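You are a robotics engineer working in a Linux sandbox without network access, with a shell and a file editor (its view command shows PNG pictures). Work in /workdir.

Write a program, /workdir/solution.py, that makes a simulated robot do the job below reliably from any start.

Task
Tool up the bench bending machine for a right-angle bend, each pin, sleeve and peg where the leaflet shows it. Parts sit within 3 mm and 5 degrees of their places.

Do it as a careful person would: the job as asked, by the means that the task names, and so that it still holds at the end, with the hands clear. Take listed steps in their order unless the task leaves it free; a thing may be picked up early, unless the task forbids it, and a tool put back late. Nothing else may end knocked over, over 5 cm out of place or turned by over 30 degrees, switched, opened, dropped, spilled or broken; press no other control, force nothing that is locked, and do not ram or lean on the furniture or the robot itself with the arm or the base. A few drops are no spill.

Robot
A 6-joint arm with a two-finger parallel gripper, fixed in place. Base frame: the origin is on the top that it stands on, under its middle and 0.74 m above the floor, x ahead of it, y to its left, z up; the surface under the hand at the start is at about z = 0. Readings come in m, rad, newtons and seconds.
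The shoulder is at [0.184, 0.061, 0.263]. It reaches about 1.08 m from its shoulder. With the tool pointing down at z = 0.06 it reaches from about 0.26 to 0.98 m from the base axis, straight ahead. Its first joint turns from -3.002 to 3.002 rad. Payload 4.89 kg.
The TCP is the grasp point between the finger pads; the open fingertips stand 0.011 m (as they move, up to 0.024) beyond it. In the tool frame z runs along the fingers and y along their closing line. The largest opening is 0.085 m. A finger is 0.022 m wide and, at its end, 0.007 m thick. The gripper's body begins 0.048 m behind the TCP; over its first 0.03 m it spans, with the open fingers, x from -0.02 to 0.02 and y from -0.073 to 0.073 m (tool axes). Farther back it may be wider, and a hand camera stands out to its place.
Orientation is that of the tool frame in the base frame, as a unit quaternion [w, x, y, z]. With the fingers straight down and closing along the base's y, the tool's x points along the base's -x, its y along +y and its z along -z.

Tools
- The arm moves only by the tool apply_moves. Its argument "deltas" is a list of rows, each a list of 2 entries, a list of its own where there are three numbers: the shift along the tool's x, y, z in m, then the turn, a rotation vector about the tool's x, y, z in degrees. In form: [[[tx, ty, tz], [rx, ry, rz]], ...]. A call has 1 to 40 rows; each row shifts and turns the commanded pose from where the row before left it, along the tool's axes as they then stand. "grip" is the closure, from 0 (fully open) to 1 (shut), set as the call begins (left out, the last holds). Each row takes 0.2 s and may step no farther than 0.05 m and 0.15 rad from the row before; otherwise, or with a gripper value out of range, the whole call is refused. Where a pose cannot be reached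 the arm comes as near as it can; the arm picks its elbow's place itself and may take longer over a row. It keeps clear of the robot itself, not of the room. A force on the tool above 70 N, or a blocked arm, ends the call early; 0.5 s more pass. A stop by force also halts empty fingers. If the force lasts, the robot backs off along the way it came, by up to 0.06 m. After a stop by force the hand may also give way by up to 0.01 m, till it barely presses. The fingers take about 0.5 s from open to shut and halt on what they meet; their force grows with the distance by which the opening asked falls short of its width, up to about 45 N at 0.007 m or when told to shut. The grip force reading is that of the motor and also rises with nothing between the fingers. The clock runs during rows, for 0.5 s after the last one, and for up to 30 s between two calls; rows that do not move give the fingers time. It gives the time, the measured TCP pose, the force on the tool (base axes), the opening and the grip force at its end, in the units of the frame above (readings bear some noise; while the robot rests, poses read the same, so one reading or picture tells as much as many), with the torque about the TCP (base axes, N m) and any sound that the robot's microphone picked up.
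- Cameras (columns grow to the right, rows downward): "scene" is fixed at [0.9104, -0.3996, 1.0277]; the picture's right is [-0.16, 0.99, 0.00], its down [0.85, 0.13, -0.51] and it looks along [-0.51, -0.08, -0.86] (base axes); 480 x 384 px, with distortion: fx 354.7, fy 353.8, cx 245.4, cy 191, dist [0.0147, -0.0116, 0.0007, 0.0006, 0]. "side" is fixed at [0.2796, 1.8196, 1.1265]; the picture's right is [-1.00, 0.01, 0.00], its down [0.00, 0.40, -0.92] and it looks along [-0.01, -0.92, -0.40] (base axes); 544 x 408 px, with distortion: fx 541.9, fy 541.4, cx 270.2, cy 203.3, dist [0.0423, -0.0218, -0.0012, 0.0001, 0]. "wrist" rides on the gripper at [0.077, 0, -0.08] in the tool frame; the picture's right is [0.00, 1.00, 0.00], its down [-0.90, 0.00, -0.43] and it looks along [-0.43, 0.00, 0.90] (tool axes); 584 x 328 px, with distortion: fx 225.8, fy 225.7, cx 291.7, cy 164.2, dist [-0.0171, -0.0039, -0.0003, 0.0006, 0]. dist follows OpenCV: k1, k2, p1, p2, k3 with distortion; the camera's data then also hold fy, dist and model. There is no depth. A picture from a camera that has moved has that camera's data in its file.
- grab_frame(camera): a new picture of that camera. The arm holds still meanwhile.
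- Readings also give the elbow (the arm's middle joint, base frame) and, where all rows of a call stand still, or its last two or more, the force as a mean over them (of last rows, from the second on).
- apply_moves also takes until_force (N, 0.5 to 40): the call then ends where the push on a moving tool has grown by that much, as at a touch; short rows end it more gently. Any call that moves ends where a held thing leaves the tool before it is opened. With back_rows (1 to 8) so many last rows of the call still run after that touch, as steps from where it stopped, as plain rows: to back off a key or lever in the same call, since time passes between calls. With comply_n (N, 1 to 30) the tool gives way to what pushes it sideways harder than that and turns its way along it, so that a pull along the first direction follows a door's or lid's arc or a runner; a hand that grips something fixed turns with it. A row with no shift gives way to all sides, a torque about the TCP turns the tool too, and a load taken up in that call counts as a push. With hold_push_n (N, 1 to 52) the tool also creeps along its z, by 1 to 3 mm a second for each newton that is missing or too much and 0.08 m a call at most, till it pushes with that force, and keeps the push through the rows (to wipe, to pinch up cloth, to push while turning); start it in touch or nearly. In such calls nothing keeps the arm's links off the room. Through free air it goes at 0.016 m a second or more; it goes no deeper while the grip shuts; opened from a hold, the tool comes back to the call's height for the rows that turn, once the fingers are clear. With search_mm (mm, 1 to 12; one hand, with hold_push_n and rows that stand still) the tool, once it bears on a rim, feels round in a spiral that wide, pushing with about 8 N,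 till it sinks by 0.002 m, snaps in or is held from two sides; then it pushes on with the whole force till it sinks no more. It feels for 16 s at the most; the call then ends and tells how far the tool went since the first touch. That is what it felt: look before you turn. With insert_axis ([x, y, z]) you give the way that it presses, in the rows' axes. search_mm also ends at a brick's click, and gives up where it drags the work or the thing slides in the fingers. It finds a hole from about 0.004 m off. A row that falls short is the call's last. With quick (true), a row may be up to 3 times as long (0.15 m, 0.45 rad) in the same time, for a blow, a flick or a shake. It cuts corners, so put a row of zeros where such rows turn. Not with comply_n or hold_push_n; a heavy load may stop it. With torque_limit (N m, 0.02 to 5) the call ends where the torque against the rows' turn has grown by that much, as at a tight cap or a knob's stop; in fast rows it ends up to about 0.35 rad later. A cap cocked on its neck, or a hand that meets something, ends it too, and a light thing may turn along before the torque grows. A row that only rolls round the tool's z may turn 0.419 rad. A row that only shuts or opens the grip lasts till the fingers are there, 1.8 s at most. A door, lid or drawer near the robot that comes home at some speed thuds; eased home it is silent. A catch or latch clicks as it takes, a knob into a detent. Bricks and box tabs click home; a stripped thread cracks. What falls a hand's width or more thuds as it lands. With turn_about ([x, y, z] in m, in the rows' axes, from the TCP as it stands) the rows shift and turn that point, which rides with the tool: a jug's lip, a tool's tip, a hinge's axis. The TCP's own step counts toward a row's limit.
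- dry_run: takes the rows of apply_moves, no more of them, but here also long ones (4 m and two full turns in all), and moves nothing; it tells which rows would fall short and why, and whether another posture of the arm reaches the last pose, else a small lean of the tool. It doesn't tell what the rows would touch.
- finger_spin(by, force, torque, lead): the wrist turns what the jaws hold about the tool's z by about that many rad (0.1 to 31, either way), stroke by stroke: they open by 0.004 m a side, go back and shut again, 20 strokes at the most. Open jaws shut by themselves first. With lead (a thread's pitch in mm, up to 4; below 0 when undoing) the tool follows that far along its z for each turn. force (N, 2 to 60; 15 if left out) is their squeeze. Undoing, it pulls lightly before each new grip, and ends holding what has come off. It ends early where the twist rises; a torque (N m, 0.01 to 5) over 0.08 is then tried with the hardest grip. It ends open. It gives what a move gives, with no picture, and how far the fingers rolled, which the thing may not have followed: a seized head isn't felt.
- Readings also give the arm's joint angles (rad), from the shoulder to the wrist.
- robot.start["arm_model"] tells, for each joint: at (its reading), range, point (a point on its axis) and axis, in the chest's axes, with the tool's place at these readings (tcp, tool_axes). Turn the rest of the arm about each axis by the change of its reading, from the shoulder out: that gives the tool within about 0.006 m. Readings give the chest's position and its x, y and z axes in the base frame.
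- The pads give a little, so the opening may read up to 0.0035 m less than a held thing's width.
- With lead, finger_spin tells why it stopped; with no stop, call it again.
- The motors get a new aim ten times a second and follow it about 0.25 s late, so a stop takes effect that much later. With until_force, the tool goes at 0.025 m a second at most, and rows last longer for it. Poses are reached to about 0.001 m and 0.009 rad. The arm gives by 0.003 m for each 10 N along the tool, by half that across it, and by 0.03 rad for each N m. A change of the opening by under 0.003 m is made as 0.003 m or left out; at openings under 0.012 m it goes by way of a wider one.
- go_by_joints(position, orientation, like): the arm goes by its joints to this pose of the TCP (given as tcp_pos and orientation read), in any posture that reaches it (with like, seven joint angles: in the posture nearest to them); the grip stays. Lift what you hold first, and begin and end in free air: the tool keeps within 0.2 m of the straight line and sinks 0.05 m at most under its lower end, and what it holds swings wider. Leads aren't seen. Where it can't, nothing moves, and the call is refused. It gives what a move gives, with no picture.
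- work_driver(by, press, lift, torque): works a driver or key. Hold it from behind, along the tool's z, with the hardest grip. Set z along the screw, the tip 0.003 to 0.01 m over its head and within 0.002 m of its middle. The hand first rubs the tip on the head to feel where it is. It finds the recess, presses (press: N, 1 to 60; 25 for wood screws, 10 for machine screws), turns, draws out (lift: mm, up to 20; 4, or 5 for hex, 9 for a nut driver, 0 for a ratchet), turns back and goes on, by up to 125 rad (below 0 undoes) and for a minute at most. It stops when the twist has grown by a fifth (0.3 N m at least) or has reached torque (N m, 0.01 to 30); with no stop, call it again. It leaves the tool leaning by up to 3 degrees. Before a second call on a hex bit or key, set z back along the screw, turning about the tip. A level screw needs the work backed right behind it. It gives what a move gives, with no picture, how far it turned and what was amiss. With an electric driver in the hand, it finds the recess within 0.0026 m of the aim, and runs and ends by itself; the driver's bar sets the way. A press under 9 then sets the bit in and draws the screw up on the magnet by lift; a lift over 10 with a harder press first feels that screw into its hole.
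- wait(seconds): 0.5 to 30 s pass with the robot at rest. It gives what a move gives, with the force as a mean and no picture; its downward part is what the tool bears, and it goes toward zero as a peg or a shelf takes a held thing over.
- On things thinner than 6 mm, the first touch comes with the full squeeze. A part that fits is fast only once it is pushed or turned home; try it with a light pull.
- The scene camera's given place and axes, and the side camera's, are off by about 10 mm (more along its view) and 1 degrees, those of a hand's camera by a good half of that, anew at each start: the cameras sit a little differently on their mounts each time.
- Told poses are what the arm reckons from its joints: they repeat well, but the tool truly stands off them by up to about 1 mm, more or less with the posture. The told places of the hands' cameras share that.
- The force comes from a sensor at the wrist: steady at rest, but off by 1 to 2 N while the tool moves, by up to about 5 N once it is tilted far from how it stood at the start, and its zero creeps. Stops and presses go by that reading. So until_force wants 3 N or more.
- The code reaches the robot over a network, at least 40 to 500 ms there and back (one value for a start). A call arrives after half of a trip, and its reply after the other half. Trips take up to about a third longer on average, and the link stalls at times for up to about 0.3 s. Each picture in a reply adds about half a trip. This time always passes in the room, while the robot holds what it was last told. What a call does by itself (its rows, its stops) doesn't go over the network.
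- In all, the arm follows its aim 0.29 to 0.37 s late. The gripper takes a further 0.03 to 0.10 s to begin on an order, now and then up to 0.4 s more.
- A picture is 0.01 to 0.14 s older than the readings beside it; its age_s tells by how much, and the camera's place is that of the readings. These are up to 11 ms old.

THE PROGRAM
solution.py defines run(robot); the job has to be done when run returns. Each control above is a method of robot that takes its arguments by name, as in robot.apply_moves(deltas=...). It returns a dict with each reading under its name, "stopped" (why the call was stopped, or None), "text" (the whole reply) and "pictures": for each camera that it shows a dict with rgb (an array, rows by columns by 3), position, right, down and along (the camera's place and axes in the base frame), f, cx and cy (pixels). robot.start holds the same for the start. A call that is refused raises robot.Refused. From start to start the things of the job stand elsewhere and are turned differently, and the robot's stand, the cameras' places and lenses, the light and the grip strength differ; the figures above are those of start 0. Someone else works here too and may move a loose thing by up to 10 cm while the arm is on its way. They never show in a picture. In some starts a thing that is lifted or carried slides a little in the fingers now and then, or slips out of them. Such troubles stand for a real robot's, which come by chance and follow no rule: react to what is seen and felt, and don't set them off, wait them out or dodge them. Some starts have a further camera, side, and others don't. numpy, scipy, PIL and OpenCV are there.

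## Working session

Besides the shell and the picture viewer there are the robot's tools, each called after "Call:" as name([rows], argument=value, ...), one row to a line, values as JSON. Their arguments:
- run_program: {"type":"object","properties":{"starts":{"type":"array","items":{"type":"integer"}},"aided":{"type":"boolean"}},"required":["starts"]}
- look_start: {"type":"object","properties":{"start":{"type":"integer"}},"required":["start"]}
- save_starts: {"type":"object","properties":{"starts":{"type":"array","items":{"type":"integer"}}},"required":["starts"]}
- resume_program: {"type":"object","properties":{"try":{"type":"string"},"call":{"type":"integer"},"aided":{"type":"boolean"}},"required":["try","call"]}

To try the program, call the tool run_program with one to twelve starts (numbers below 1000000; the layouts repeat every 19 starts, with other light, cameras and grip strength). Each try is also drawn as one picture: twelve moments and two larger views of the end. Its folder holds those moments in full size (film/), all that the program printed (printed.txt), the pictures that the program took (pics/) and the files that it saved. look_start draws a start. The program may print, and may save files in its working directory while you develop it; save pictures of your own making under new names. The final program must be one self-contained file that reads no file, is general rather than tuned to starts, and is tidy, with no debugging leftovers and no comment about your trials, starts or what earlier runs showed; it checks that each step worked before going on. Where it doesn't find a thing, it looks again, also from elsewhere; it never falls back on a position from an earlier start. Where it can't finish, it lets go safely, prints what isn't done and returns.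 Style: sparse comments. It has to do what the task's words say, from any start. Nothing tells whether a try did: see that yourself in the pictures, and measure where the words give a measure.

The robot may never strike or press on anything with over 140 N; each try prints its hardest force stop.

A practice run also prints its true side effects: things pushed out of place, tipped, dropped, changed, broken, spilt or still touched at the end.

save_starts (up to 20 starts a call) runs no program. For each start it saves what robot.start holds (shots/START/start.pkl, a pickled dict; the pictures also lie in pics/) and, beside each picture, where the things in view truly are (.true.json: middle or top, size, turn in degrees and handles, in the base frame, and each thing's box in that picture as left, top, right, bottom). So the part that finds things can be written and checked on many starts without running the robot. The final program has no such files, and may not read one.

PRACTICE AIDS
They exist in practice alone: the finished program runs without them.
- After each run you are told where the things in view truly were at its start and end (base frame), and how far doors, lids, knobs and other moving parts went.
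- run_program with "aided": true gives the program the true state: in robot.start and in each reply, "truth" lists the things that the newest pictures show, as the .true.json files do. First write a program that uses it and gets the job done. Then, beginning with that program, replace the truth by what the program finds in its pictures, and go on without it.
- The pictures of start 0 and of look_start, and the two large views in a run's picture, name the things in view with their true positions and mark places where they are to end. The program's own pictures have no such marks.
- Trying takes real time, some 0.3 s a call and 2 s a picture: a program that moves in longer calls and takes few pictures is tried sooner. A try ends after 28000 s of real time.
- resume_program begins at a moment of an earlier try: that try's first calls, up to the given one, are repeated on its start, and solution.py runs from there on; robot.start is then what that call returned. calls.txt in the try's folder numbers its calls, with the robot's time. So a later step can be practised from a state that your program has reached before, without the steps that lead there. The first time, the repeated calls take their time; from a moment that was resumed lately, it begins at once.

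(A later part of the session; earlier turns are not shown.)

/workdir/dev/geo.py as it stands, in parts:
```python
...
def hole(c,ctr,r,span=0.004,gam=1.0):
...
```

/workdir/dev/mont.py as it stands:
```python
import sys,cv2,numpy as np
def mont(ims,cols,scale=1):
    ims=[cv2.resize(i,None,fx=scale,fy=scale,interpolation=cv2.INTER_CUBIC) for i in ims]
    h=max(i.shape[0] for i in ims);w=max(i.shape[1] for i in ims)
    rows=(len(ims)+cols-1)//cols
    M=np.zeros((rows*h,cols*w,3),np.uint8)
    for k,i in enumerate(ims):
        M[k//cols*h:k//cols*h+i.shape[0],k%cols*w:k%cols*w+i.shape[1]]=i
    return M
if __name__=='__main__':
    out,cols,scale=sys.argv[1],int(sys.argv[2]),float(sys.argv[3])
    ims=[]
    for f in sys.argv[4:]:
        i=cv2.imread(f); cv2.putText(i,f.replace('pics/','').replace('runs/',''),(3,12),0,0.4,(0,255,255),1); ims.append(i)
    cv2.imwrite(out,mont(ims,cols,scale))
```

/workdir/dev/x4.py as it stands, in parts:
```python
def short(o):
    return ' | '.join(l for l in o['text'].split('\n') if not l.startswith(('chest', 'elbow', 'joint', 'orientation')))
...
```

View /workdir/tmp/a.png

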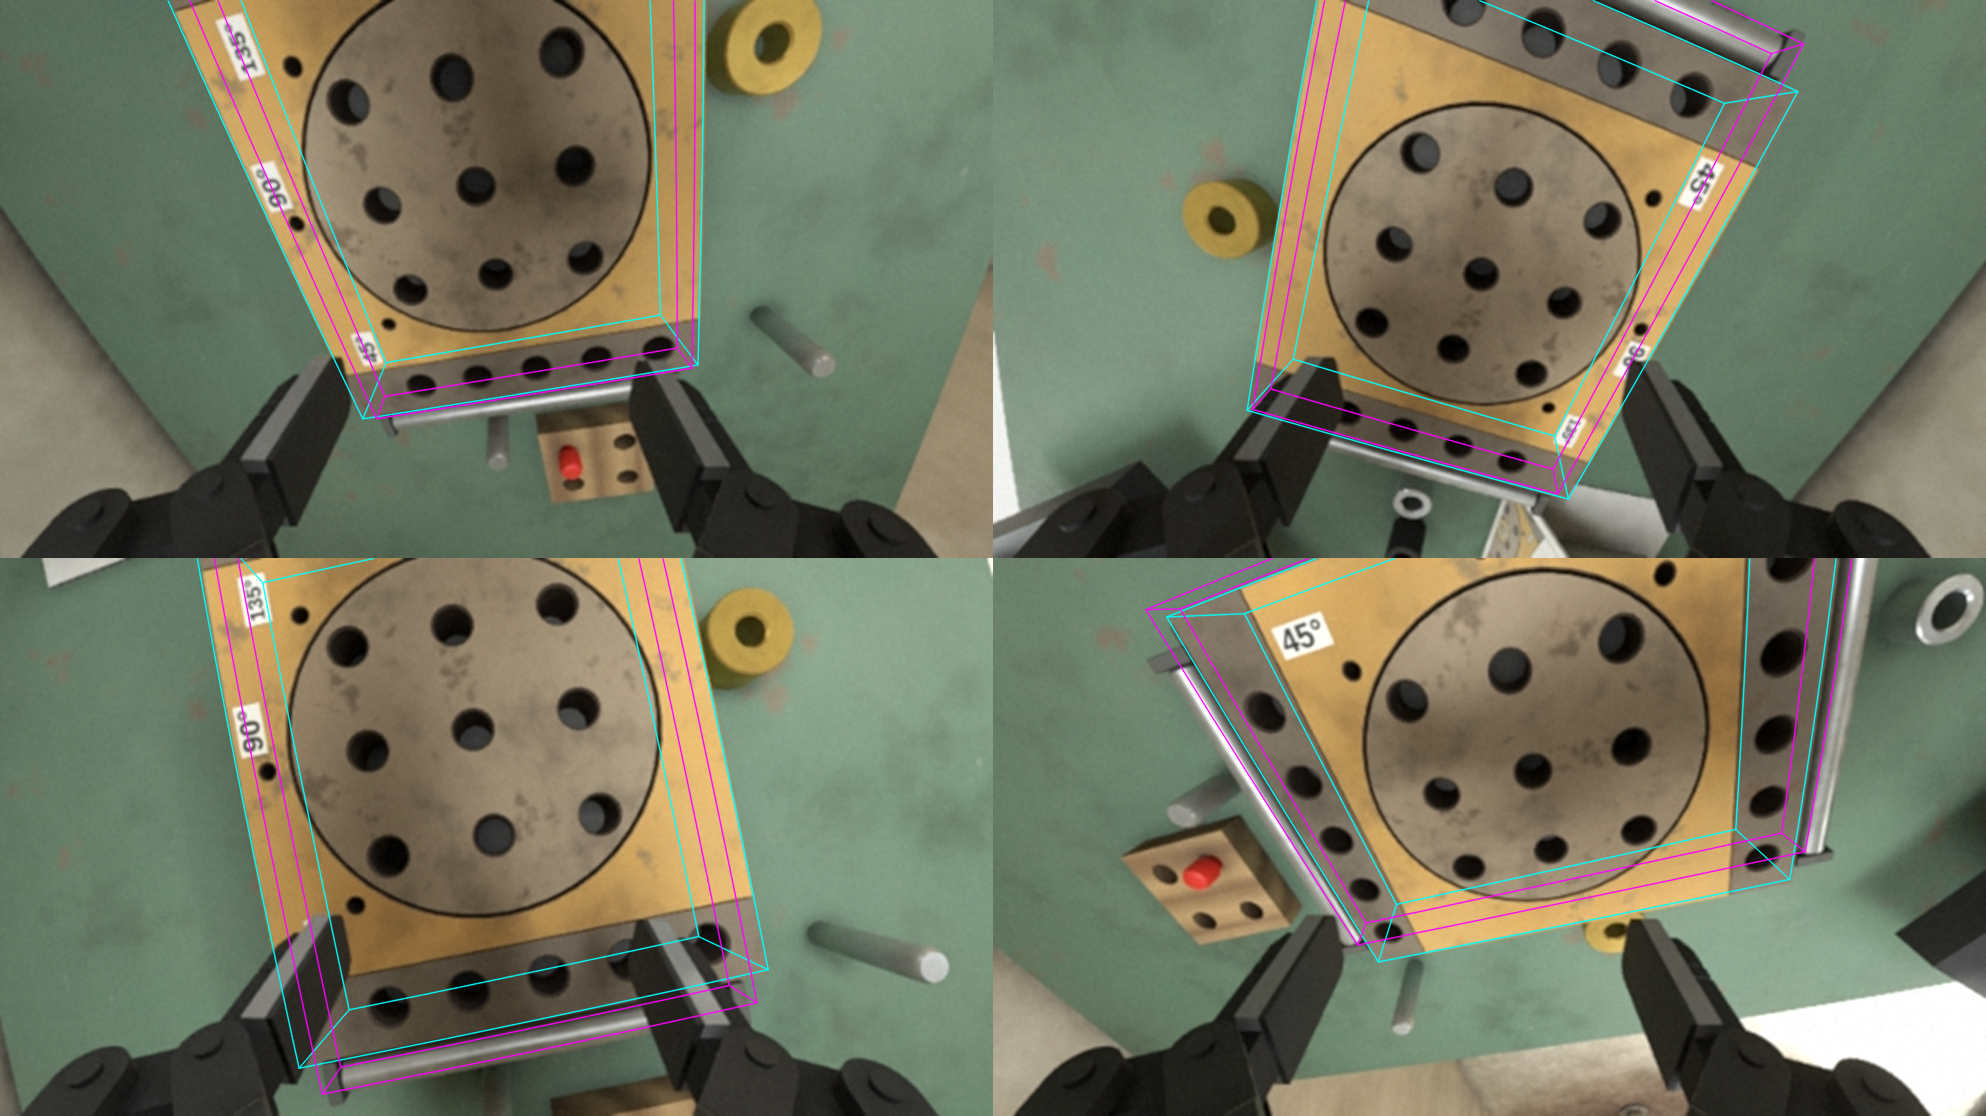

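```bash
cd /workdir && cat > src/00_head.py <<'E'
"""Tool up the bench bending machine for a 90 degree bend, as its leaflet shows."""
import itertools
from collections import namedtuple

import cv2
import numpy as np
from scipy.ndimage import map_coordinates
from scipy.optimize import least_squares, minimize
from scipy.spatial.transform import Rotation

# The machine, in its own frame: origin under the turntable, y towards the angle labels.
TOP = 0.072
HOLE_DEPTH = 0.030
HOLES = np.array(
    [(x, y, 0.0117) for x in (-0.058, 0, 0.058) for y in (-0.058, 0, 0.058)]
    + [(x, y, 0.0117) for x in (-0.138, 0.138) for y in (0.074, 0.030, -0.014, -0.058, -0.102)]
    + [(0.114 * np.cos(a), 0.114 * np.sin(a), 0.005) for a in np.radians([45, 90, 135])])
CENTRE, FRONT_RIGHT, LEFT_RAIL, RIGHT_ANGLE = (0, 0), (0.058, -0.058), (-0.138, -0.058), (0, 0.114)

UP = np.array([0.0, 0.0, 1.0])
DOWN = np.diag([-1.0, 1.0, -1.0])
X, Y, Z = 0, 1, 2


class Trouble(Exception):
    """A step did not work out."""


def norm(v):
    return np.sqrt(np.einsum('...i,...i', v, v))


def unit(v):
    v = np.asarray(v, float)
    return v / norm(v)[..., None]


def rot(axis, angle):
    angle = np.asarray(angle, float)
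    i, j = (axis + 1) % 3, (axis + 2) % 3
    m = np.zeros(angle.shape + (3, 3))
    m[..., axis, axis] = 1
    m[..., i, i] = m[..., j, j] = np.cos(angle)
    m[..., j, i] = np.sin(angle)
    m[..., i, j] = -np.sin(angle)
    return m


def apply(m, v):
    return np.einsum('...ij,...j->...i', m, v)


def turn(rotvec):
    return cv2.Rodrigues(np.asarray(rotvec, float))[0]


def turn_between(a, b):
    return Rotation.from_matrix(a.T @ b).as_rotvec()


def tool_axes(yaw, lean=0.0, roll=0.0):
    """Fingers down and closing level; a positive lean raises the camera's side."""
    return rot(Z, yaw) @ DOWN @ rot(Y, -np.asarray(lean)) @ rot(X, roll)


class Frame:
    """A place and heading on the bench."""

    def __init__(self, x, y, yaw):
        self.origin, self.yaw, self.axes = np.array([x, y, 0.0]), yaw, rot(Z, yaw)

    def world(self, points):
        return np.asarray(points, float) @ self.axes.T + self.origin

    def local(self, points):
        return (np.asarray(points, float) - self.origin) @ self.axes


E
cat > src/10_arm.py <<'E'
# ---------------------------------------------------------------- the arm's geometry

AXIS = np.array([0.06, 0.0, 0.263])
UPPER, FORE, SIDE, WRIST, HAND = 0.425, 0.392, 0.134, 0.100, 0.242
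LOW = np.array([-2.92, -1.6, 0.35, -1.1, -2.8, -2.98])
HIGH = np.array([2.92, 1.9, 2.82, 4.7, 2.8, 2.98])
MAST = np.array([-0.0709, -0.1679])
OPEN = 0.085


def planar(u, v, h):
    return np.stack(np.broadcast_arrays(u, v, h), -1)


def joints_of(q):
    """Elbow, wrist and the wrist link's direction, in the arm's own plane."""
    pitch = q[..., 1] + q[..., 2]
    elbow = UPPER * planar(np.sin(q[..., 1]), 0, np.cos(q[..., 1]))
    wrist = elbow + FORE * planar(np.sin(pitch), 0, np.cos(pitch))
    return elbow, wrist, pitch - q[..., 3]


def forward(q):
    _, wrist, phi = joints_of(q)
    swing = rot(Z, q[..., 0])
    axes = swing @ rot(Y, phi) @ rot(X, np.pi / 2 - q[..., 4]) @ rot(Z, -q[..., 5]) @ DOWN
    centre = wrist + planar(WRIST * np.cos(phi), SIDE, -WRIST * np.sin(phi))
    return AXIS + apply(swing, centre) + HAND * axes[..., 2], axes


def inverse(p, axes, flip=False):
    """Elbow-up joint angles; NaN where the pose is out of range."""
    w = p - HAND * axes[..., 2] - AXIS
    with np.errstate(invalid='ignore'):
        reach = np.sqrt(w[..., 0] ** 2 + w[..., 1] ** 2 - SIDE ** 2)
        q1 = np.arctan2(w[..., 1], w[..., 0]) - np.arctan2(SIDE, reach)
        m = rot(Z, -q1) @ axes @ DOWN
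        bend = np.arcsin(np.clip(-m[..., 1, 2], -1, 1))
        phi = np.arctan2(m[..., 0, 2], m[..., 2, 2])
        bend, phi = np.where(flip, np.pi - bend, bend), np.where(flip, phi + np.pi, phi)
        n = rot(X, -bend) @ rot(Y, -phi) @ m
        u, h = reach - WRIST * np.cos(phi), w[..., 2] + WRIST * np.sin(phi)
        q3 = np.arccos((u * u + h * h - UPPER ** 2 - FORE ** 2) / (2 * UPPER * FORE))
        q2 = np.arctan2(u, h) - np.arctan2(FORE * np.sin(q3), UPPER + FORE * np.cos(q3))
        q4 = (q2 + q3 - phi + 1.34) % (2 * np.pi) - 1.34
        q = np.stack([q1, q2, q3, q4, np.pi / 2 - bend, -np.arctan2(n[..., 1, 0], n[..., 0, 0])], -1)
        good = np.all((q >= LOW) & (q <= HIGH), -1) & (np.abs(np.sin(q[..., 4])) > 0.25)
    return np.where(good[..., None], q, np.nan)


def tip_reach(opening):
    return 0.0105 + 0.0571 * (np.sqrt(1 - ((opening / 2 - 0.005) / 0.0571) ** 2) - 0.754)


def hand_balls(opening):
    """Balls (x, y, z, r) that cover the gripper and its camera, in the tool frame."""
    e, h = tip_reach(opening), opening / 2
    side = [(x, h + 0.004, e - 0.004, 0.004) for x in (-0.007, 0, 0.007)]
    side += [(x, h + 0.005, e - 0.012, 0.005) for x in (-0.006, 0.006)]
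    for y, z, r in [(h + 0.007, e - 0.022, 0.007), (h + 0.008, e - 0.033, 0.008), (h + 0.017, e - 0.052, 0.014),
                    (h / 2 + 0.038, e / 2 - 0.068, 0.015), (0.057, -0.085, 0.016), (h / 2 + 0.008, -0.058, 0.014)]:
        side += [(-0.005, y, z, r), (0.005, y, z, r)]
    side += [(0, 0.02, -0.075, 0.026), (-0.042, 0.008, -0.092, 0.018), (-0.042, 0.008, -0.113, 0.018)]
    middle = [(0, 0, z, 0.041) for z in np.arange(-0.11, -0.27, -0.03)]
    middle += [(0.085, 0, -0.1, 0.028), (0.055, 0, -0.115, 0.016)]
    return np.array(side + [(x, -y, z, r) for x, y, z, r in side] + middle)


def string_of(a, b, count):
    return a[..., None, :] + (b - a)[..., None, :] * np.linspace(0, 1, count)[:, None]


ARM_RADII = np.repeat([0.052, 0.06, 0.042, 0.044, 0.044], [8, 3, 11, 4, 4])


def arm_balls(q):
    """Centres of the balls that cover upper arm, elbow, forearm and the two wrist links."""
    elbow, wrist, phi = joints_of(q)
    v, link = np.array([0, 1.0, 0]), planar(np.cos(phi), 0, -np.sin(phi))
    balls = np.concatenate([
        string_of(0 * elbow + 0.138 * v, elbow + 0.138 * v, 8),
        string_of(elbow + 0.02 * v, elbow + 0.147 * v, 3),
        string_of(elbow + 0.007 * v, wrist + 0.007 * v, 11),
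        string_of(wrist - 0.013 * v, wrist + SIDE * v, 4),
        string_of(wrist + SIDE * v - 0.01 * link, wrist + SIDE * v + 0.11 * link, 4)], -2)
    return apply(rot(Z, q[..., :1]), balls) + AXIS


def box_gap(points, low, high):
    d = np.maximum(np.asarray(low) - points, points - np.asarray(high))
    return norm(np.maximum(d, 0)) + np.minimum(d.max(-1), 0)


def rod_gap(points, a, b):
    along, off = b - a, points - a
    t = np.clip(np.einsum('...i,...i', off, along) / (norm(along) ** 2 + 1e-12), 0, 1)
    return norm(off - t[..., None] * along)


def plate_gap(points):
    slab = box_gap(points, (-0.12, -0.215, 0.057), (0.15, 0.11, 0.104))
    return np.minimum(slab, np.maximum(norm(points[..., :2]) - 0.125, points[..., 2] - 0.06))


def mast_gap(q):
    """How far the two long links stay from the camera mast, seen from above."""
    elbow, wrist, _ = joints_of(q)
    mast = apply(rot(Z, -q[..., 0]), np.r_[MAST, 0] - AXIS * [1, 1, 0])
    e, f = elbow[..., 0], (wrist - elbow)[..., 0] / FORE
    gaps = [rod_gap(mast, planar(0 * e, 0.138, 0), planar(e, 0.138, 0)) - 0.0279,
            rod_gap(mast, planar(e + 0.03 * f, 0.007, 0), planar(e + 0.36 * f, 0.007, 0)) - 0.0256]
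    for s, v, r in [(-0.0171, 0.0522, 0.0781), (0.0528, 0.035, 0.0755), (0.3269, 0.0293, 0.0779), (0.4035, 0.0055, 0.0402)]:
        gaps.append(norm(mast - planar(e + s * f, v, 0)) - r)
    return np.min(gaps, 0) - 0.03


def self_gap(q, arm, hand, radii):
    """Clearance, beyond what the controller insists on, between the robot's own parts."""
    points, r = np.concatenate([arm[:, 22:], hand], 1), np.r_[ARM_RADII[22:], radii]
    v = rot(Z, q[:, :1])[..., 1]
    column = rod_gap(points, AXIS - 0.16 * UP, AXIS + 0.02 * UP) - 0.082
    shoulder = rod_gap(points, AXIS + 0.038 * v, AXIS + 0.158 * v) - 0.082
    upper = rod_gap(points, arm[:, :1], arm[:, 7:8]) - 0.068
    mast = norm(points[..., :2] - MAST) - 0.055
    near = (np.min([column, shoulder, upper, mast], 0) - r).min(1)
    fore = (rod_gap(hand, arm[:, 11:12], arm[:, 21:22]) - 0.055 - radii).min(1)
    return np.min([near, fore, mast_gap(q) - 0.005], 0)


E
cat > src/20_world.py <<'E'
# ---------------------------------------------------------------- the bench and what is on it

# Each kind of part as a stack of cylinders (from, to, radius) along its axis, and its bore.
Kind = namedtuple('Kind', 'name stack bore')
PIN = Kind('pin', ((-0.039, 0.039, 0.010),), 0)
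STOP = Kind('stop sleeve', ((-0.019, 0.019, 0.019),), 0.011)
ROLLER = Kind('bright roller', ((-0.015, 0.015, 0.019),), 0.011)
FORMER = Kind('large former', ((-0.015, 0.015, 0.029),), 0.011)
PEG = Kind('angle peg', ((-0.024, 0.002, 0.004), (0.002, 0.024, 0.011)), 0)

MACHINE_BOXES = [((-0.161, -0.131, 0), (0.161, 0.131, TOP)), ((-0.192, -0.112, 0), (0.192, 0.112, TOP + 0.002)),
                 ((-0.17, -0.146, 0), (0.17, 0.146, 0.034)), ((-0.2, -0.135, 0), (0.2, 0.135, 0.02))]
HOLDER = ((-0.052, -0.054, 0), (0.052, 0.054, 0.028))
LEAFLET = (0.21, 0.193, 0.265)


class Part:
    def __init__(self, kind, centre, axis=UP):
        self.kind, self.centre, self.axis = kind, np.array(centre, float), unit(axis)
        self.half, self.radius = kind.stack[-1][1:]

    def gap(self, points):
        off = points - self.centre
        along = off @ self.axis
        across = np.sqrt(np.maximum(norm(off) ** 2 - along ** 2, 0))
        gaps = []
        for low, high, radius in self.kind.stack:
            a, b = np.maximum(low - along, along - high), across - radius
            gaps.append(np.hypot(np.maximum(a, 0), np.maximum(b, 0)) + np.minimum(np.maximum(a, b), 0))
        return np.min(gaps, 0)

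    def balls(self):
        """Small balls just inside the outline."""
        u = unit(np.cross(self.axis, np.eye(3)[np.argmin(np.abs(self.axis))]))
        angles = np.linspace(0, 2 * np.pi, 12 if self.kind.bore else 4, endpoint=False)[:, None]
        ring, r = np.cos(angles) * u + np.sin(angles) * np.cross(self.axis, u), 0.004
        rings = [self.centre + s * self.axis + (radius - r) * ring for low, high, radius in self.kind.stack
                 for s in np.linspace(low + r, high - r, 2 + int((high - low) / 0.02))]
        return np.c_[np.vstack(rings), np.full(len(rings) * len(ring), r)]

    def moved(self, p, axes):
        return Part(self.kind, axes @ self.centre + p, axes @ self.axis)

    def seen_from(self, p, axes):
        return self.moved(-axes.T @ p, axes.T)


class World:
    def __init__(self, machine):
        self.machine, self.holder, self.leaflet = machine, None, None
        self.parts = []
        self.ceiling = LEAFLET[2]  # until the bench is surveyed, everything below counts as taken

    def machine_gap(self, points):
        local = self.machine.local(points)
        return np.min([box_gap(local, *box) for box in MACHINE_BOXES], 0)

    def leaflet_gap(self, points):
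        x, y, z = np.moveaxis(self.leaflet.local(points), -1, 0)
        outside = np.stack([np.abs(x) - LEAFLET[0], np.maximum(0.5 * z - 0.866 * y, y - LEAFLET[1]), z - LEAFLET[2]], -1)
        return np.maximum(norm(np.maximum(outside, 0)) * (outside.max(-1) > 0), outside.max(-1)) - 0.004

    def gap(self, points, skip=None):
        """Distance from points to the nearest thing that must not be touched."""
        local = self.machine.local(points)
        gaps = [points[..., 2] - self.ceiling, 0.38 - local[..., 1], local[..., 0] + 0.64,
                self.machine_gap(points), plate_gap(points) - 0.003]
        if self.holder:
            gaps.append(box_gap(self.holder.local(points), *HOLDER))
        if self.leaflet:
            gaps.append(self.leaflet_gap(points))
        return np.min(gaps + [part.gap(points) for part in self.parts if part is not skip], 0)

    def clearance(self, q, opening, held=None, skip=None):
        """For each posture, the hand's clearance; the arm is given more room."""
        q = np.atleast_2d(q)
        out, good = np.full(len(q), -1.0), ~np.isnan(q[:, 0])
        q = q[good]
        p, axes = forward(q)
        balls = hand_balls(opening)
        count = len(balls)
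        if held:
            balls = np.vstack([balls, held.balls()])
        arm, hand = arm_balls(q), np.einsum('nij,kj->nki', axes, balls[:, :3]) + p[:, None]
        gaps = np.minimum((self.gap(hand, skip) - balls[:, 3]).min(1, initial=1),
                          (self.gap(arm[:, 11:]) - ARM_RADII[11:] - 0.01).min(1, initial=1))
        own = self_gap(q, arm, hand[:, :count], balls[:count, 3])
        out[good] = np.where(own < 0, np.minimum(gaps, own), gaps)
        return out


def between(a, b, step=0.02):
    """Postures on the straight way from a to b."""
    count = int(np.abs((b - a) * [1, 1, 0.8, 0.5, 0.4, 0.2]).sum() * 0.6 / step) + 2
    return np.linspace(a, b, count)


def find_path(start, goal, free, rng):
    """Postures joined by free straight ways: two random trees, then shortcuts."""
    def clear(a, b):
        return free(between(a, b)).all()

    if clear(start, goal):
        return [start, goal]
    trees = [[(start, None)], [(goal, None)]]
    low, high = np.minimum(start, goal), np.maximum(start, goal)
    for attempt in range(600):
        spread = min(0.25 + attempt / 150, 1.2)
        aim = np.clip(rng.uniform(low - spread, high + spread), LOW, HIGH)
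        ends = []
        for tree in trees[::1 - 2 * (attempt % 2)]:
            nearest = int(np.argmin(norm((np.array([node for node, _ in tree]) - aim) * [1, 1, 1, 0.6, 0.6, 0.3])))
            way = between(tree[nearest][0], aim)
            reached = np.argmin(np.r_[free(way), False])
            whole = reached == len(way)
            if not whole and reached < 4:
                break
            aim = way[-1 if whole else reached - 2]
            tree.append((aim, nearest))
            ends.append(whole)
        if len(ends) == 2 and ends[1]:
            break
    else:
        return None
    halves = []
    for tree in trees:
        half, index = [], len(tree) - 1
        while index is not None:
            node, index = tree[index]
            half.append(node)
        halves.append(half)
    path = halves[0][::-1] + halves[1][1:]
    for _ in range(40):
        i, j = sorted(rng.choice(len(path) - 1, 2, replace=False)) if len(path) > 2 else (0, 0)
        a, b = (path[k] + rng.choice([0, rng.random(), 1]) * (path[k + 1] - path[k]) for k in (i, j))
        if i < j and clear(a, b):
            path = path[:i + 1] + [a, b] + path[j + 1:]
            path = [node for k, node in enumerate(path) if k == 0 or norm(node - path[k - 1]) > 1e-9]
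    return path


E
cat > dev/lib.py <<'E'
import glob, sys, pickle, json, time
sys.path.insert(0,'/workdir/dev')
for _f in sorted(glob.glob('/workdir/src/[0-9]*.py')): exec(compile(open(_f).read(),_f,'exec'))
from mont import mont
def save(n, rgb): cv2.imwrite(n, np.ascontiguousarray(rgb[..., ::-1]))
np.set_printoptions(precision=4,suppress=True,linewidth=170)
E
python3 - <<'E'
exec(open('/workdir/dev/lib.py').read())
rng=np.random.default_rng(0)
q=rng.uniform(LOW,HIGH,(2000,6)); q[:,1]=abs(q[:,1])*.5
p,R=forward(q); q2=inverse(p,R,q[:,4]<0); ok=~np.isnan(q2[:,0]); print(ok.mean(), np.mean(np.abs(q2[ok]-q[ok]).max(1)<1e-6))
w=World(Frame(.17,-.54,2.3)); t=time.time(); c=w.clearance(q,.05); print(time.time()-t,(c>0).mean())
t=time.time(); c=w.clearance(q[:20],.05); print(time.time()-t)
E
cat runs/007_start3/*.txt | head -40; ls runs/007_start3
```

```text
0.8875 1.0
0.09368777275085449 0.415
0.001598358154296875
1 1.6 s apply_moves
2 2.9 s apply_moves
3 3.2 s grab_frame
4 4.7 s apply_moves
5 5.0 s grab_frame
6 5.4 s grab_frame
7 6.8 s apply_moves
8 7.1 s grab_frame
9 7.5 s grab_frame
10 8.9 s apply_moves
11 9.2 s grab_frame
12 9.6 s grab_frame
13 11.1 s apply_moves
14 11.4 s grab_frame
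15 11.8 s grab_frame
16 15.7 s apply_moves
17 15.9 s grab_frame
18 18.8 s apply_moves
19 21.1 s apply_moves
20 21.4 s grab_frame
21 23.1 s apply_moves
22 23.4 s grab_frame
23 27.1 s apply_moves
24 27.3 s grab_frame
25 30.4 s apply_moves
26 30.6 s grab_frame
27 33.7 s apply_moves
28 34.0 s grab_frame
29 37.6 s apply_moves
30 37.9 s grab_frame
31 41.6 s apply_moves
32 41.9 s grab_frame
33 43.7 s apply_moves
34 44.0 s grab_frame
move [ 0.55 -0.2   0.2 ] err [ 0.4 -0.8  0.1] [0.11 0.11 0.  ] [0.2, 0.1, 0.3] [-0.644, 0.234, 0.0, 1.977, 2.21, 1.571, -0.644]
move [ 0.55 -0.2   0.2 ] err [ 0.3 -0.6  0.1] [0.   0.   0.09] [0.2, 0.2, 0.2] [-0.644, 0.234, 0.0, 1.979, 2.213, 1.571, -0.782]
move [ 0.55 -0.2   0.2 ] err [ 0.3 -0.6  0.1] [0.   0.   0.09] [0.0, 0.1, 0.3] [-0.644, 0.234, 0.0, 1.979, 2.213, 1.571, -0.782]
0.3 0.06
move [ 0.55 -0.2   0.2 ] err [ 0.3 -0.6  0.1] [0.   0.   0.09] [-0.1, 0.1, 0.2] [-0.644, 0.234, 0.0, 1.979, 2.213, 1.571, -0.782]
0.55 0.0381
calls.txt
film
film.png
grip100.pkl
grip30.pkl
grip55.pkl
grip77.pkl
hand0.pkl
hand1.pkl
m0.pkl
m1.pkl
m2.pkl
m3.pkl
m4.pkl
m5.pkl
m6.pkl
m7.pkl
pics
printed.txt
solution.py
wgrip100.pkl
wgrip30.pkl
wgrip55.pkl
wgrip77.pkl
```

```bash
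cd /workdir && cat > src/30_camera.py <<'E'
# ---------------------------------------------------------------- pictures

CAMERA_PLACE = np.array([0.077, 0.0, -0.08])
CAMERA_AXES = np.array([[0, 1, 0], unit([-0.903, 0, -0.43]), unit([-0.43, 0, 0.903])]).T


class View:
    """A picture and where it was taken from; mount is the correction to the told place."""

    def __init__(self, picture):
        self.rgb = np.asarray(picture['rgb'])
        self.size = np.array(self.rgb.shape[1::-1])
        u, _, v = np.linalg.svd(np.array([picture['right'], picture['down'], picture['along']], float).T)
        self.told = np.array(picture['position'], float), u @ v
        self.focal = np.array([picture['f'], picture.get('fy', picture['f'])])
        self.middle = np.array([picture['cx'], picture['cy']])
        self.dist = np.array(picture.get('dist', np.zeros(5)), float)
        self.usable = np.ones(self.rgb.shape[:2], np.uint8)
        self.q = None
        self.mount(np.zeros(6))

    def mount(self, correction):
        p, axes = self.told
        self.p, self.axes = p + axes @ correction[:3], axes @ turn(correction[3:])

    def lens(self, local):
        """Pixels of points given in the camera's axes."""
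        x, y = np.moveaxis(local[..., :2] / np.maximum(local[..., 2:], 1e-4), -1, 0)
        k1, k2, p1, p2, k3 = self.dist
        r2 = np.minimum(x * x + y * y, 2.5)
        gain = 1 + r2 * (k1 + r2 * (k2 + r2 * k3))
        bent = np.stack([x * gain + 2 * p1 * x * y + p2 * (r2 + 2 * x * x),
                         y * gain + 2 * p2 * x * y + p1 * (r2 + 2 * y * y)], -1)
        return bent * self.focal + self.middle

    def project(self, points):
        return self.lens((np.asarray(points, float) - self.p) @ self.axes)

    def shows(self, pixels):
        u, v = np.moveaxis(np.clip(np.rint(pixels), 0, self.size - 1).astype(int), -1, 0)
        return (self.usable[v, u] > 0) & np.all((pixels > 1) & (pixels < self.size - 2), -1)

    def mask_hand(self, opening):
        balls = hand_balls(opening)
        local = (balls[:, :3] - CAMERA_PLACE) @ CAMERA_AXES
        self.usable[:] = 1
        ahead = (local[:, 2] > 0.03) & (np.abs(balls[:, 1]) > 0)
        for side in (1, -1):
            pick = ahead & (balls[:, 1] * side > 0)
            rim = unit(np.array(list(itertools.product((-1, 0.01, 1), repeat=3))))
            for low, high in ((-0.04, 1), (-0.06, -0.005), (-1, -0.03)):
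                near = pick & (balls[:, 2] > low) & (balls[:, 2] < high)
                outline = self.lens(local[near, None] + rim * (balls[near, 3] + 0.002)[:, None, None])
                cv2.fillConvexPoly(self.usable, cv2.convexHull(np.int32(np.clip(outline, -2e3, 2e3)).reshape(-1, 2)), 0)

    def sample(self, image, points):
        pixels = self.project(points).astype(np.float32)
        return cv2.remap(image, pixels[..., 0], pixels[..., 1], cv2.INTER_LINEAR, borderMode=cv2.BORDER_REPLICATE)


def grid(centre, span, step, z):
    ticks = np.arange(-span, span + step / 2, step)
    return planar(centre[0] + ticks, centre[1] + ticks[:, None], z)


def machine_drawing(step):
    x, y = np.meshgrid(np.arange(-0.16, 0.1601, 0.001), np.arange(-0.13, 0.1301, 0.001))
    image = np.full(x.shape + (3,), (205, 160, 90), np.float32)
    image[np.abs(x) > 0.117] = 125, 110, 98
    image[np.hypot(x, y) < 0.1015] = 30, 25, 20
    image[np.hypot(x, y) < 0.0995] = 165, 145, 122
    for hx, hy, radius in HOLES:
        image[np.hypot(x - hx, y - hy) < radius] = 35, 33, 32
    for lx, ly in ((-0.098, 0.102), (0.024, 0.119), (0.098, 0.102)):
        image[(np.abs(x - lx) < 0.014) & (np.abs(y - ly) < 0.007)] = 215, 210, 205
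    return cv2.resize(image, (round(0.32 / step), round(0.26 / step)), interpolation=cv2.INTER_AREA)


def warmth_and_detail(image):
    image = image.astype(np.float32) + 8
    light = np.log(image.sum(2))
    return (cv2.GaussianBlur((image[..., 0] - image[..., 2]) / image.sum(2), (0, 0), 0.7),
            cv2.GaussianBlur(light, (0, 0), 0.7) - cv2.GaussianBlur(light, (0, 0), 3.5))


def match_machine(view, centre, span, step, yaws):
    """Best match of the machine's top in a picture: (score, frame)."""
    points = grid(centre, span, step, TOP)
    n = len(points)
    flat = view.sample(view.rgb, points)
    flat[~view.shows(view.project(points))] = np.median(view.rgb, (0, 1))
    grain = np.random.default_rng(0).normal(0, 0.002, (n, n)).astype(np.float32)
    pairs = list(zip(warmth_and_detail(flat), warmth_and_detail(machine_drawing(step))))
    best = (-1, None)
    for yaw in yaws:
        spin = cv2.getRotationMatrix2D((n / 2, n / 2), np.degrees(yaw), 1)
        scores = sum(cv2.matchTemplate(cv2.warpAffine(seen, spin, (n, n)) + grain, drawn, cv2.TM_CCOEFF_NORMED)
                     for seen, drawn in pairs) / 2
        _, score, _, corner = cv2.minMaxLoc(scores)
        if score > best[0]:
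            middle = np.array(corner) + (np.array(pairs[0][1].shape[::-1]) - 1) / 2
            x, y = cv2.invertAffineTransform(spin) @ np.r_[middle, 1] * step + points[0, 0, :2]
            best = score, Frame(x, y, yaw)
    return best


def find_hole(view, light, centre, radius, span):
    """Middle of a dark hole in the machine's top near centre, from its rim; None if unclear."""
    angles = np.linspace(0, 2 * np.pi, 36, endpoint=False)
    spokes, rows = planar(np.cos(angles), np.sin(angles), 0), np.arange(36)
    basis = np.c_[spokes[:, :2], np.ones(36)]
    for _ in range(3):
        steps = radius + np.linspace(-min(span, radius), span, 41)
        pixels = view.project(centre + spokes[:, None] * steps[:, None])
        if not view.shows(pixels).all():
            return None
        slope = np.gradient(map_coordinates(light, [pixels[..., 1], pixels[..., 0]], order=3, prefilter=False), axis=1)
        peak = np.clip(slope.argmax(1), 1, 39)
        a, b, c = (slope[rows, peak + k] for k in (-1, 0, 1))
        rim = steps[peak] + np.clip(0.5 * (a - c) / (a - 2 * b + c - 1e-12), -1, 1) * (steps[1] - steps[0])
        weight = np.ones(36)
        for _ in range(5):
            fit = np.linalg.lstsq(basis * weight[:, None], rim * weight, rcond=None)[0]
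            miss = rim - basis @ fit
            weight = 1 / np.sqrt(1 + (miss / 0.0003) ** 2)
        centre, span = centre + [fit[0], fit[1], 0], 0.003
    if np.percentile(np.abs(miss), 85) < 0.0005 and abs(fit[2] - radius) < 0.0012:
        return centre


def sight_holes(view, machine, span=0.004):
    """(hole, pixel) for each hole that the picture shows clearly."""
    light = (view.rgb[..., :2].mean(2) / 255) ** 2.2
    places = machine.world(planar(HOLES[:, 0], HOLES[:, 1], TOP))
    found = [(hole, find_hole(view, light, place, hole[2], span)) for hole, place in zip(HOLES, places)
             if norm(place - view.p) < 0.55 and unit(view.p - place)[2] > 0.6]
    return [(np.r_[hole[:2], TOP], view.project(centre)) for hole, centre in found if centre is not None]


def calibrate(sightings, machine, mount):
    """The machine's place and the hand camera's mount that explain the holes seen."""
    def misses(x):
        frame, out = Frame(*x[6:9]), [x[:3] / 0.03, x[3:6] / 0.06, x[9:] / 0.002]
        for view, holes, pixels in sightings:
            view.mount(x[:6])
            out.append((view.project(frame.world(holes) + x[9] * UP) - pixels).ravel())
        return np.concatenate(out)

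    fit = least_squares(misses, np.r_[mount, machine.origin[:2], machine.yaw, 0], x_scale=0.001, loss='soft_l1', f_scale=0.3)
    return Frame(*fit.x[6:9]), fit.x[:6], np.median(np.abs(misses(fit.x)[7:]))


E
cat > src/50_robot.py <<'E'
# ---------------------------------------------------------------- driving the robot

STILL = [[0, 0, 0], [0, 0, 0]]


class Arm:
    """Keeps track of the commanded pose, from which the rows of a move count."""

    def __init__(self, robot):
        self.robot = robot
        self.read(robot.start)
        self.aim = self.p, self.axes
        self.width = self.opening

    def read(self, reply):
        w, x, y, z = reply['orientation']
        self.p, self.axes = np.array(reply['tcp_pos'], float), Rotation.from_quat([x, y, z, w]).as_matrix()
        self.q = np.delete(np.array(reply['joint angles'], float), 2)
        self.opening, self.force = float(reply['opening']), np.array(reply['contact_force'], float)
        self.stopped, self.text = reply['stopped'], reply['text']

    def rows(self, poses, step, swing):
        rows, (p, axes) = [], self.aim
        for next_p, next_axes in poses:
            rotvec = turn_between(axes, next_axes)
            count = int(max(norm(next_p - p) / step, norm(rotvec) / swing)) + 1
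            for k in range(count):
                shift = (axes @ turn(rotvec * k / count)).T @ (next_p - p) / count
                rows.append([shift.tolist(), np.degrees(rotvec / count).tolist()])
            p, axes = next_p, next_axes
        return rows

    def reaches(self, poses):
        rows = self.rows(poses, 0.3, 0.6)
        return len(rows) > 40 or 'fall short' not in self.robot.dry_run(deltas=rows)['text']

    def follow(self, poses, step=0.045, swing=0.14, **options):
        """Runs through the poses; False if the arm stopped or fell short."""
        rows = self.rows(poses, step, swing)
        for first in range(0, len(rows), 40):
            self.read(self.robot.apply_moves(deltas=rows[first:first + 40], **options))
            if self.stopped or 'out of reach' in self.text:
                self.aim = self.p, self.axes
                return False
        self.aim = poses[-1]
        if norm(self.p - self.aim[0]) > 0.0025 or norm(turn_between(self.axes, self.aim[1])) > 0.015:
            self.aim = self.p, self.axes
        return True

    def line(self, p, axes=None, step=0.02, **options):
        return self.follow([(np.array(p, float), self.aim[1] if axes is None else axes)], step, 0.08, **options)

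    def grip(self, width):
        self.width = width
        self.read(self.robot.apply_moves(deltas=[STILL] * 2, grip=float(np.clip(1 - width / OPEN, 0, 1))))


def poses_along(a, b, step=0.04, swing=0.12):
    """Tool poses on the straight way between two postures, one to a row, easing in and out."""
    q = np.linspace(a, b, 60)
    p, axes = forward(q)
    turns = Rotation.from_matrix(np.swapaxes(axes[:-1], 1, 2) @ axes[1:]).magnitude()
    effort = np.r_[0, np.cumsum(np.max([norm(np.diff(p, axis=0)) / step, turns / swing,
                                        np.abs(np.diff(q, axis=0)).max(1) / 0.16], 0))]
    paces = np.r_[0.4, np.ones(int(effort[-1])), 0.4]
    share = np.interp(np.cumsum(paces) / paces.sum() * effort[-1], effort, np.linspace(0, 1, 60))
    return list(zip(*forward(a + share[:, None] * (b - a))))


E
cat > src/60_job.py <<'E'
# ---------------------------------------------------------------- the job

BENCH = ((-0.62, -0.39), (0.6, 0.3))


class Job:
    def __init__(self, robot):
        self.robot, self.arm, self.rng = robot, Arm(robot), np.random.default_rng(0)
        self.world, self.held = None, None
        self.mount, self.sightings, self.views = np.zeros(6), [], []
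        self.eye = View(robot.start['pictures']['wrist'])
        self.eye.mask_hand(OPEN)

    # ---- moving

    def travel(self, goal, margin=0.015):
        arm, world = self.arm, self.world
        for _ in range(4):
            start = inverse(*arm.aim, arm.q[4] < 0)
            start = arm.q if np.isnan(start[0]) else start
            ends = np.minimum(world.clearance(np.array([start, goal]), arm.opening, self.held) - 0.001, margin)

            def free(q):
                near = np.minimum(ends[0] + 0.04 * norm(q - start), ends[1] + 0.04 * norm(q - goal))
                return world.clearance(q, arm.opening, self.held) >= np.minimum(near, margin)

            path = find_path(start, goal, free, self.rng)
            if path is None:
                continue
            poses = [pose for a, b in zip(path, path[1:]) for pose in poses_along(a, b)]
            if arm.follow(poses):
                return
            print('TRAVEL', arm.text[:300])
        raise Trouble('no way there')

    # ---- looking

    def snap(self):
        reply = self.robot.grab_frame(camera='wrist')
        view = View(reply['pictures']['wrist'])
        view.mount(self.mount)
        view.mask_hand(self.arm.opening)
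        view.q = self.arm.q
        self.views.append(view)
        self.log(reply)
        return view

    def log(self, reply):
        pass

    def hidden(self, eye, q, points):
        """Whether the machine or the robot stands between a camera and the points."""
        ray = string_of(points + 0.012 * unit(eye - points), eye + 0 * points, 16)[..., :-2, :]
        gaps = [self.world.machine_gap(ray) + 0.003, plate_gap(ray), norm(ray[..., :2] - MAST) - 0.035,
                rod_gap(ray, AXIS - 0.16 * UP, AXIS + 0.02 * UP) - 0.075]
        if self.world.leaflet:
            gaps.append(self.world.leaflet_gap(ray))
        blocked = np.min(gaps, (0, -1)) < 0
        if q is not None:
            balls = np.vstack([arm_balls(q), AXIS + rot(Z, q[0])[:, 1] * [[0.08], [0.15]]])
            blocked |= (rod_gap(balls, eye, points[..., None, :]) < np.r_[ARM_RADII, 0.065, 0.065]).any(-1)
        return blocked

    def viewpoints(self, aims, distances, count):
        """Free postures from which the hand camera looks at one of the aims."""
        rng = self.rng
        axes = tool_axes(rng.uniform(-np.pi, np.pi, count), rng.uniform(-0.6, 0.6, count), rng.uniform(-0.35, 0.35, count))
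        sight = apply(axes, unit(CAMERA_AXES[:, 2] - 0.15 * CAMERA_AXES[:, 1]))
        eyes = aims[rng.integers(len(aims), size=count)] - sight * rng.uniform(*distances, (count, 1))
        q = inverse(eyes - apply(axes, CAMERA_PLACE), axes)
        good = (np.abs(q[:, 4] - np.pi / 2) < 0.9) & (self.world.clearance(q, self.arm.opening, self.held) > 0.02)
        return q[good], eyes[good], axes[good] @ CAMERA_AXES

    def in_sight(self, q, eye, axes, points, distance):
        seen = self.eye.shows(self.eye.lens((points - eye) @ axes)) & (norm(points - eye) < distance)
        seen &= unit(eye - points)[:, 2] > 0.6
        seen[seen] = ~self.hidden(eye, q, points[seen])
        return seen

    def tour(self, postures):
        """Takes a picture at each posture, nearest first."""
        postures, views = list(postures), []
        while postures:
            goal = postures.pop(int(np.argmin([norm((q - self.arm.q) * [2, 1, 1, 1, 1, 0.7]) for q in postures])))
            try:
                self.travel(goal)
            except Trouble:
                continue
            views.append(self.snap())
        return views

    def learn(self, view, span=0.004):
        found = sight_holes(view, self.world.machine, span)
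        if len(found) >= 4:
            self.sightings.append((view, *map(np.array, zip(*found))))
            self.world.machine, self.mount, miss = calibrate(self.sightings, self.world.machine, self.mount)
            for old in self.views:
                old.mount(self.mount)
        return len(found)

    def find_machine(self):
        arm = self.arm
        arm.line(arm.p + UP * max(0.33 - arm.p[2], 0.005), step=0.04, grip=0.0)
        guesses = [match_machine(View(self.robot.start['pictures']['scene']), (0.1, 0), 1.1, 0.004, np.radians(np.arange(0, 360, 3)))]
        score, guess = guesses[0]
        self.world = World(guess)
        top = guess.world(planar([-0.16, 0.16, -0.16, 0.16], [-0.13, -0.13, 0.13, 0.13], TOP) * [1.2, 1.2, 1])
        options = [(norm(q - arm.q) + 4 * (1 - unit(eye - top.mean(0))[2]), q)
                   for q, eye, axes in zip(*self.viewpoints(top.mean(0)[None], (0.34, 0.46), 1500))
                   if self.in_sight(q, eye, axes, top, 0.7).all()]
        self.travel(min(options, key=lambda option: option[0])[1])
        view = self.snap()
        score2, frame = match_machine(view, guess.origin, 0.3, 0.003, np.radians(np.arange(0, 360, 3)))
        score3, frame = match_machine(view, frame.origin, 0.22, 0.0015, frame.yaw + np.radians(np.arange(-3, 3.1, 0.5)))
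        self.world.machine = frame
        print('machine', round(score, 2), round(score2, 2), round(score3, 2), self.learn(view, 0.005), (self.world.machine.origin - guess.origin).round(3))

    def survey(self):
        (x0, y0), (x1, y1) = BENCH
        cells = self.world.machine.world(planar(np.arange(x0, x1, 0.05), np.arange(y0, y1, 0.05)[:, None], 0.02).reshape(-1, 3))
        cells = cells[(self.world.machine_gap(cells) > 0.005) & (plate_gap(cells + 0.05 * UP) > 0)]
        q, eyes, axes = (a[:250] for a in self.viewpoints(cells, (0.36, 0.5), 3000))
        seen = np.array([self.in_sight(*option, cells, 0.6) for option in zip(q, eyes, axes)])
        worth = seen * (0.4 / norm(eyes[:, None] - cells))
        need, chosen = np.ones(len(cells)), []
        for _ in range(9):
            apart = np.min([np.minimum(norm(eyes - eyes[k]) / 0.2, 1) for k in chosen] + [np.ones(len(q))], 0)
            chosen.append(int(np.argmax(worth @ need * apart)))
            need[seen[chosen[-1]]] *= 0.3
        print('cover', np.bincount(seen[chosen].sum(0)))
        views = self.tour(q[chosen])
        print([self.learn(view) for view in views], self.mount.round(4))


E
cat > dev/t_survey.py <<'E'
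import pickle, time
class Dev(Job):
    def log(self, reply):
        self.rec.append(dict(picture=reply['pictures']['wrist'], q=self.arm.q, p=self.arm.p, axes=self.arm.axes, opening=self.arm.opening, truth=reply.get('truth')))
def run(robot):
    job = Dev(robot); job.rec = []
    t = time.process_time()
    try:
        job.find_machine(); print('cpu', round(time.process_time() - t, 1))
        job.survey(); print('cpu', round(time.process_time() - t, 1))
    finally:
        m = job.world.machine
        pickle.dump(dict(rec=job.rec, mount=job.mount, machine=(*m.origin[:2], m.yaw), truth=robot.start.get('truth'), start=robot.start['pictures']), open('survey.pkl', 'wb'))
E
cat > dev/build.sh <<'E'
#!/bin/bash
cd /workdir; cat src/[0-9]*.py "$@" > solution.py; python3 -m py_compile solution.py && wc -l solution.py
E
chmod +x dev/build.sh; dev/build.sh dev/t_survey.py
python3 - <<'E'
exec(open('/workdir/dev/lib.py').read())
ims=[]
for f,w in (('wgrip30',.06),('wgrip100',.002),('m0',.085),('wgrip55',.038)):
    v=View(pickle.load(open('runs/007_start3/%s.pkl'%f,'rb'))['pictures']['wrist']); v.mask_hand(w)
    im=v.rgb.copy(); im[...,2][v.usable==0]=150; ims.append(im)
save('tmp/a.png',mont(ims,2,1.2))
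E
```

```text
716 solution.py
```

View /workdir/tmp/a.png

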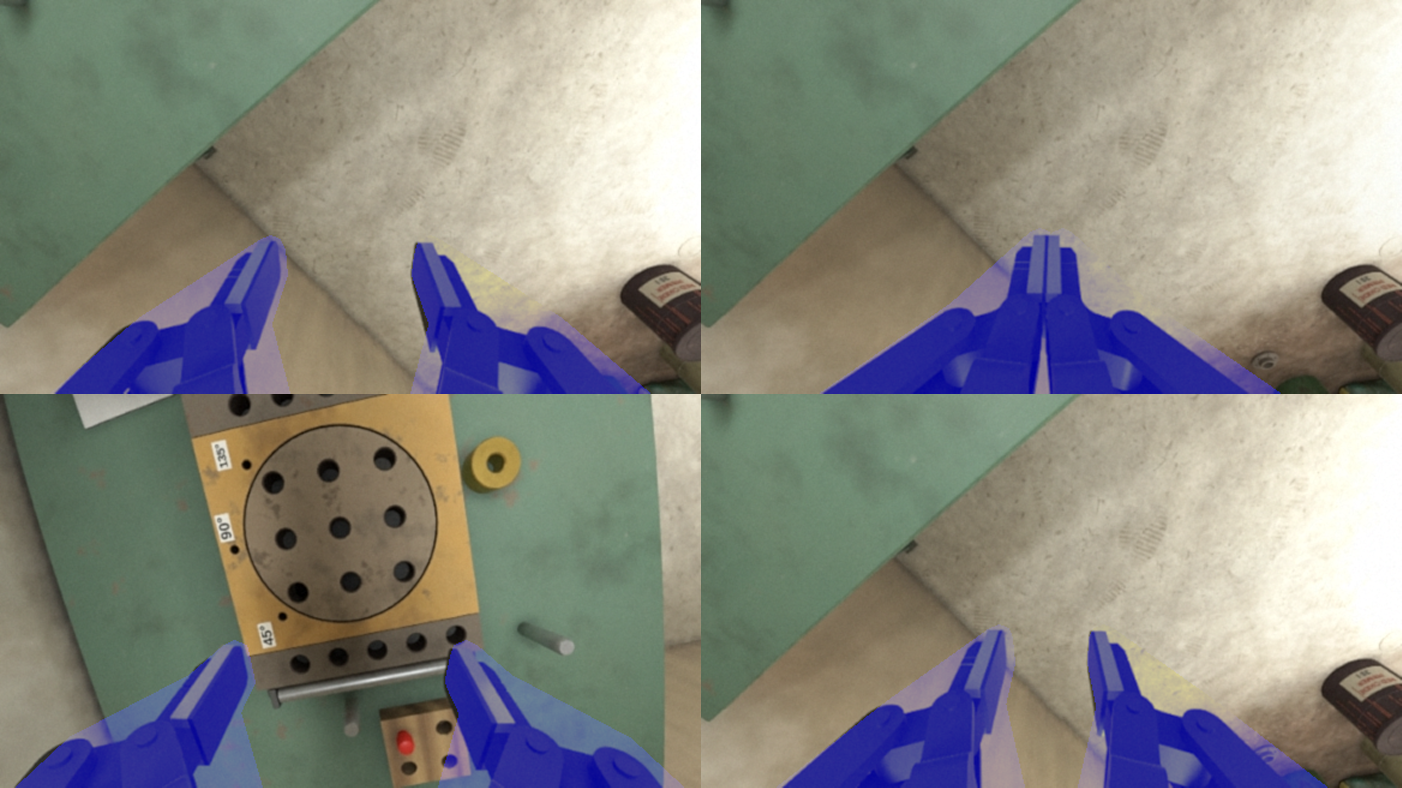

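```bash
cd /workdir && python3 - <<'E'
s=open('src/30_camera.py').read()
a=s.index('    def mask_hand'); b=s.index('    def sample')
s=s[:a]+'''    def mask_hand(self, opening):
        balls = hand_balls(opening)
        local = ((balls[:, :3] - CAMERA_PLACE) @ CAMERA_AXES - self.correction[:3]) @ turn(self.correction[3:])
        rim = unit(np.array(list(itertools.product((-1, 0.01, 1), repeat=3))))
        self.usable[:] = 1
        for side, (low, high) in itertools.product((1, -1), ((-0.025, 1), (-0.045, -0.005), (-0.08, -0.025))):
            pick = (balls[:, 1] * side > 0) & (balls[:, 2] > low) & (balls[:, 2] < high)
            outline = self.lens(local[pick, None] + rim * (balls[pick, 3] + 0.002)[:, None, None])
            cv2.fillConvexPoly(self.usable, cv2.convexHull(np.int32(np.clip(outline, -2e3, 2e3)).reshape(-1, 2)), 0)

'''+s[b:]
s=s.replace('''        p, axes = self.told
''','''        (p, axes), self.correction = self.told, correction
''')
open('src/30_camera.py','w').write(s)
E
dev/build.sh dev/t_survey.py
```

```text
713 solution.py
```

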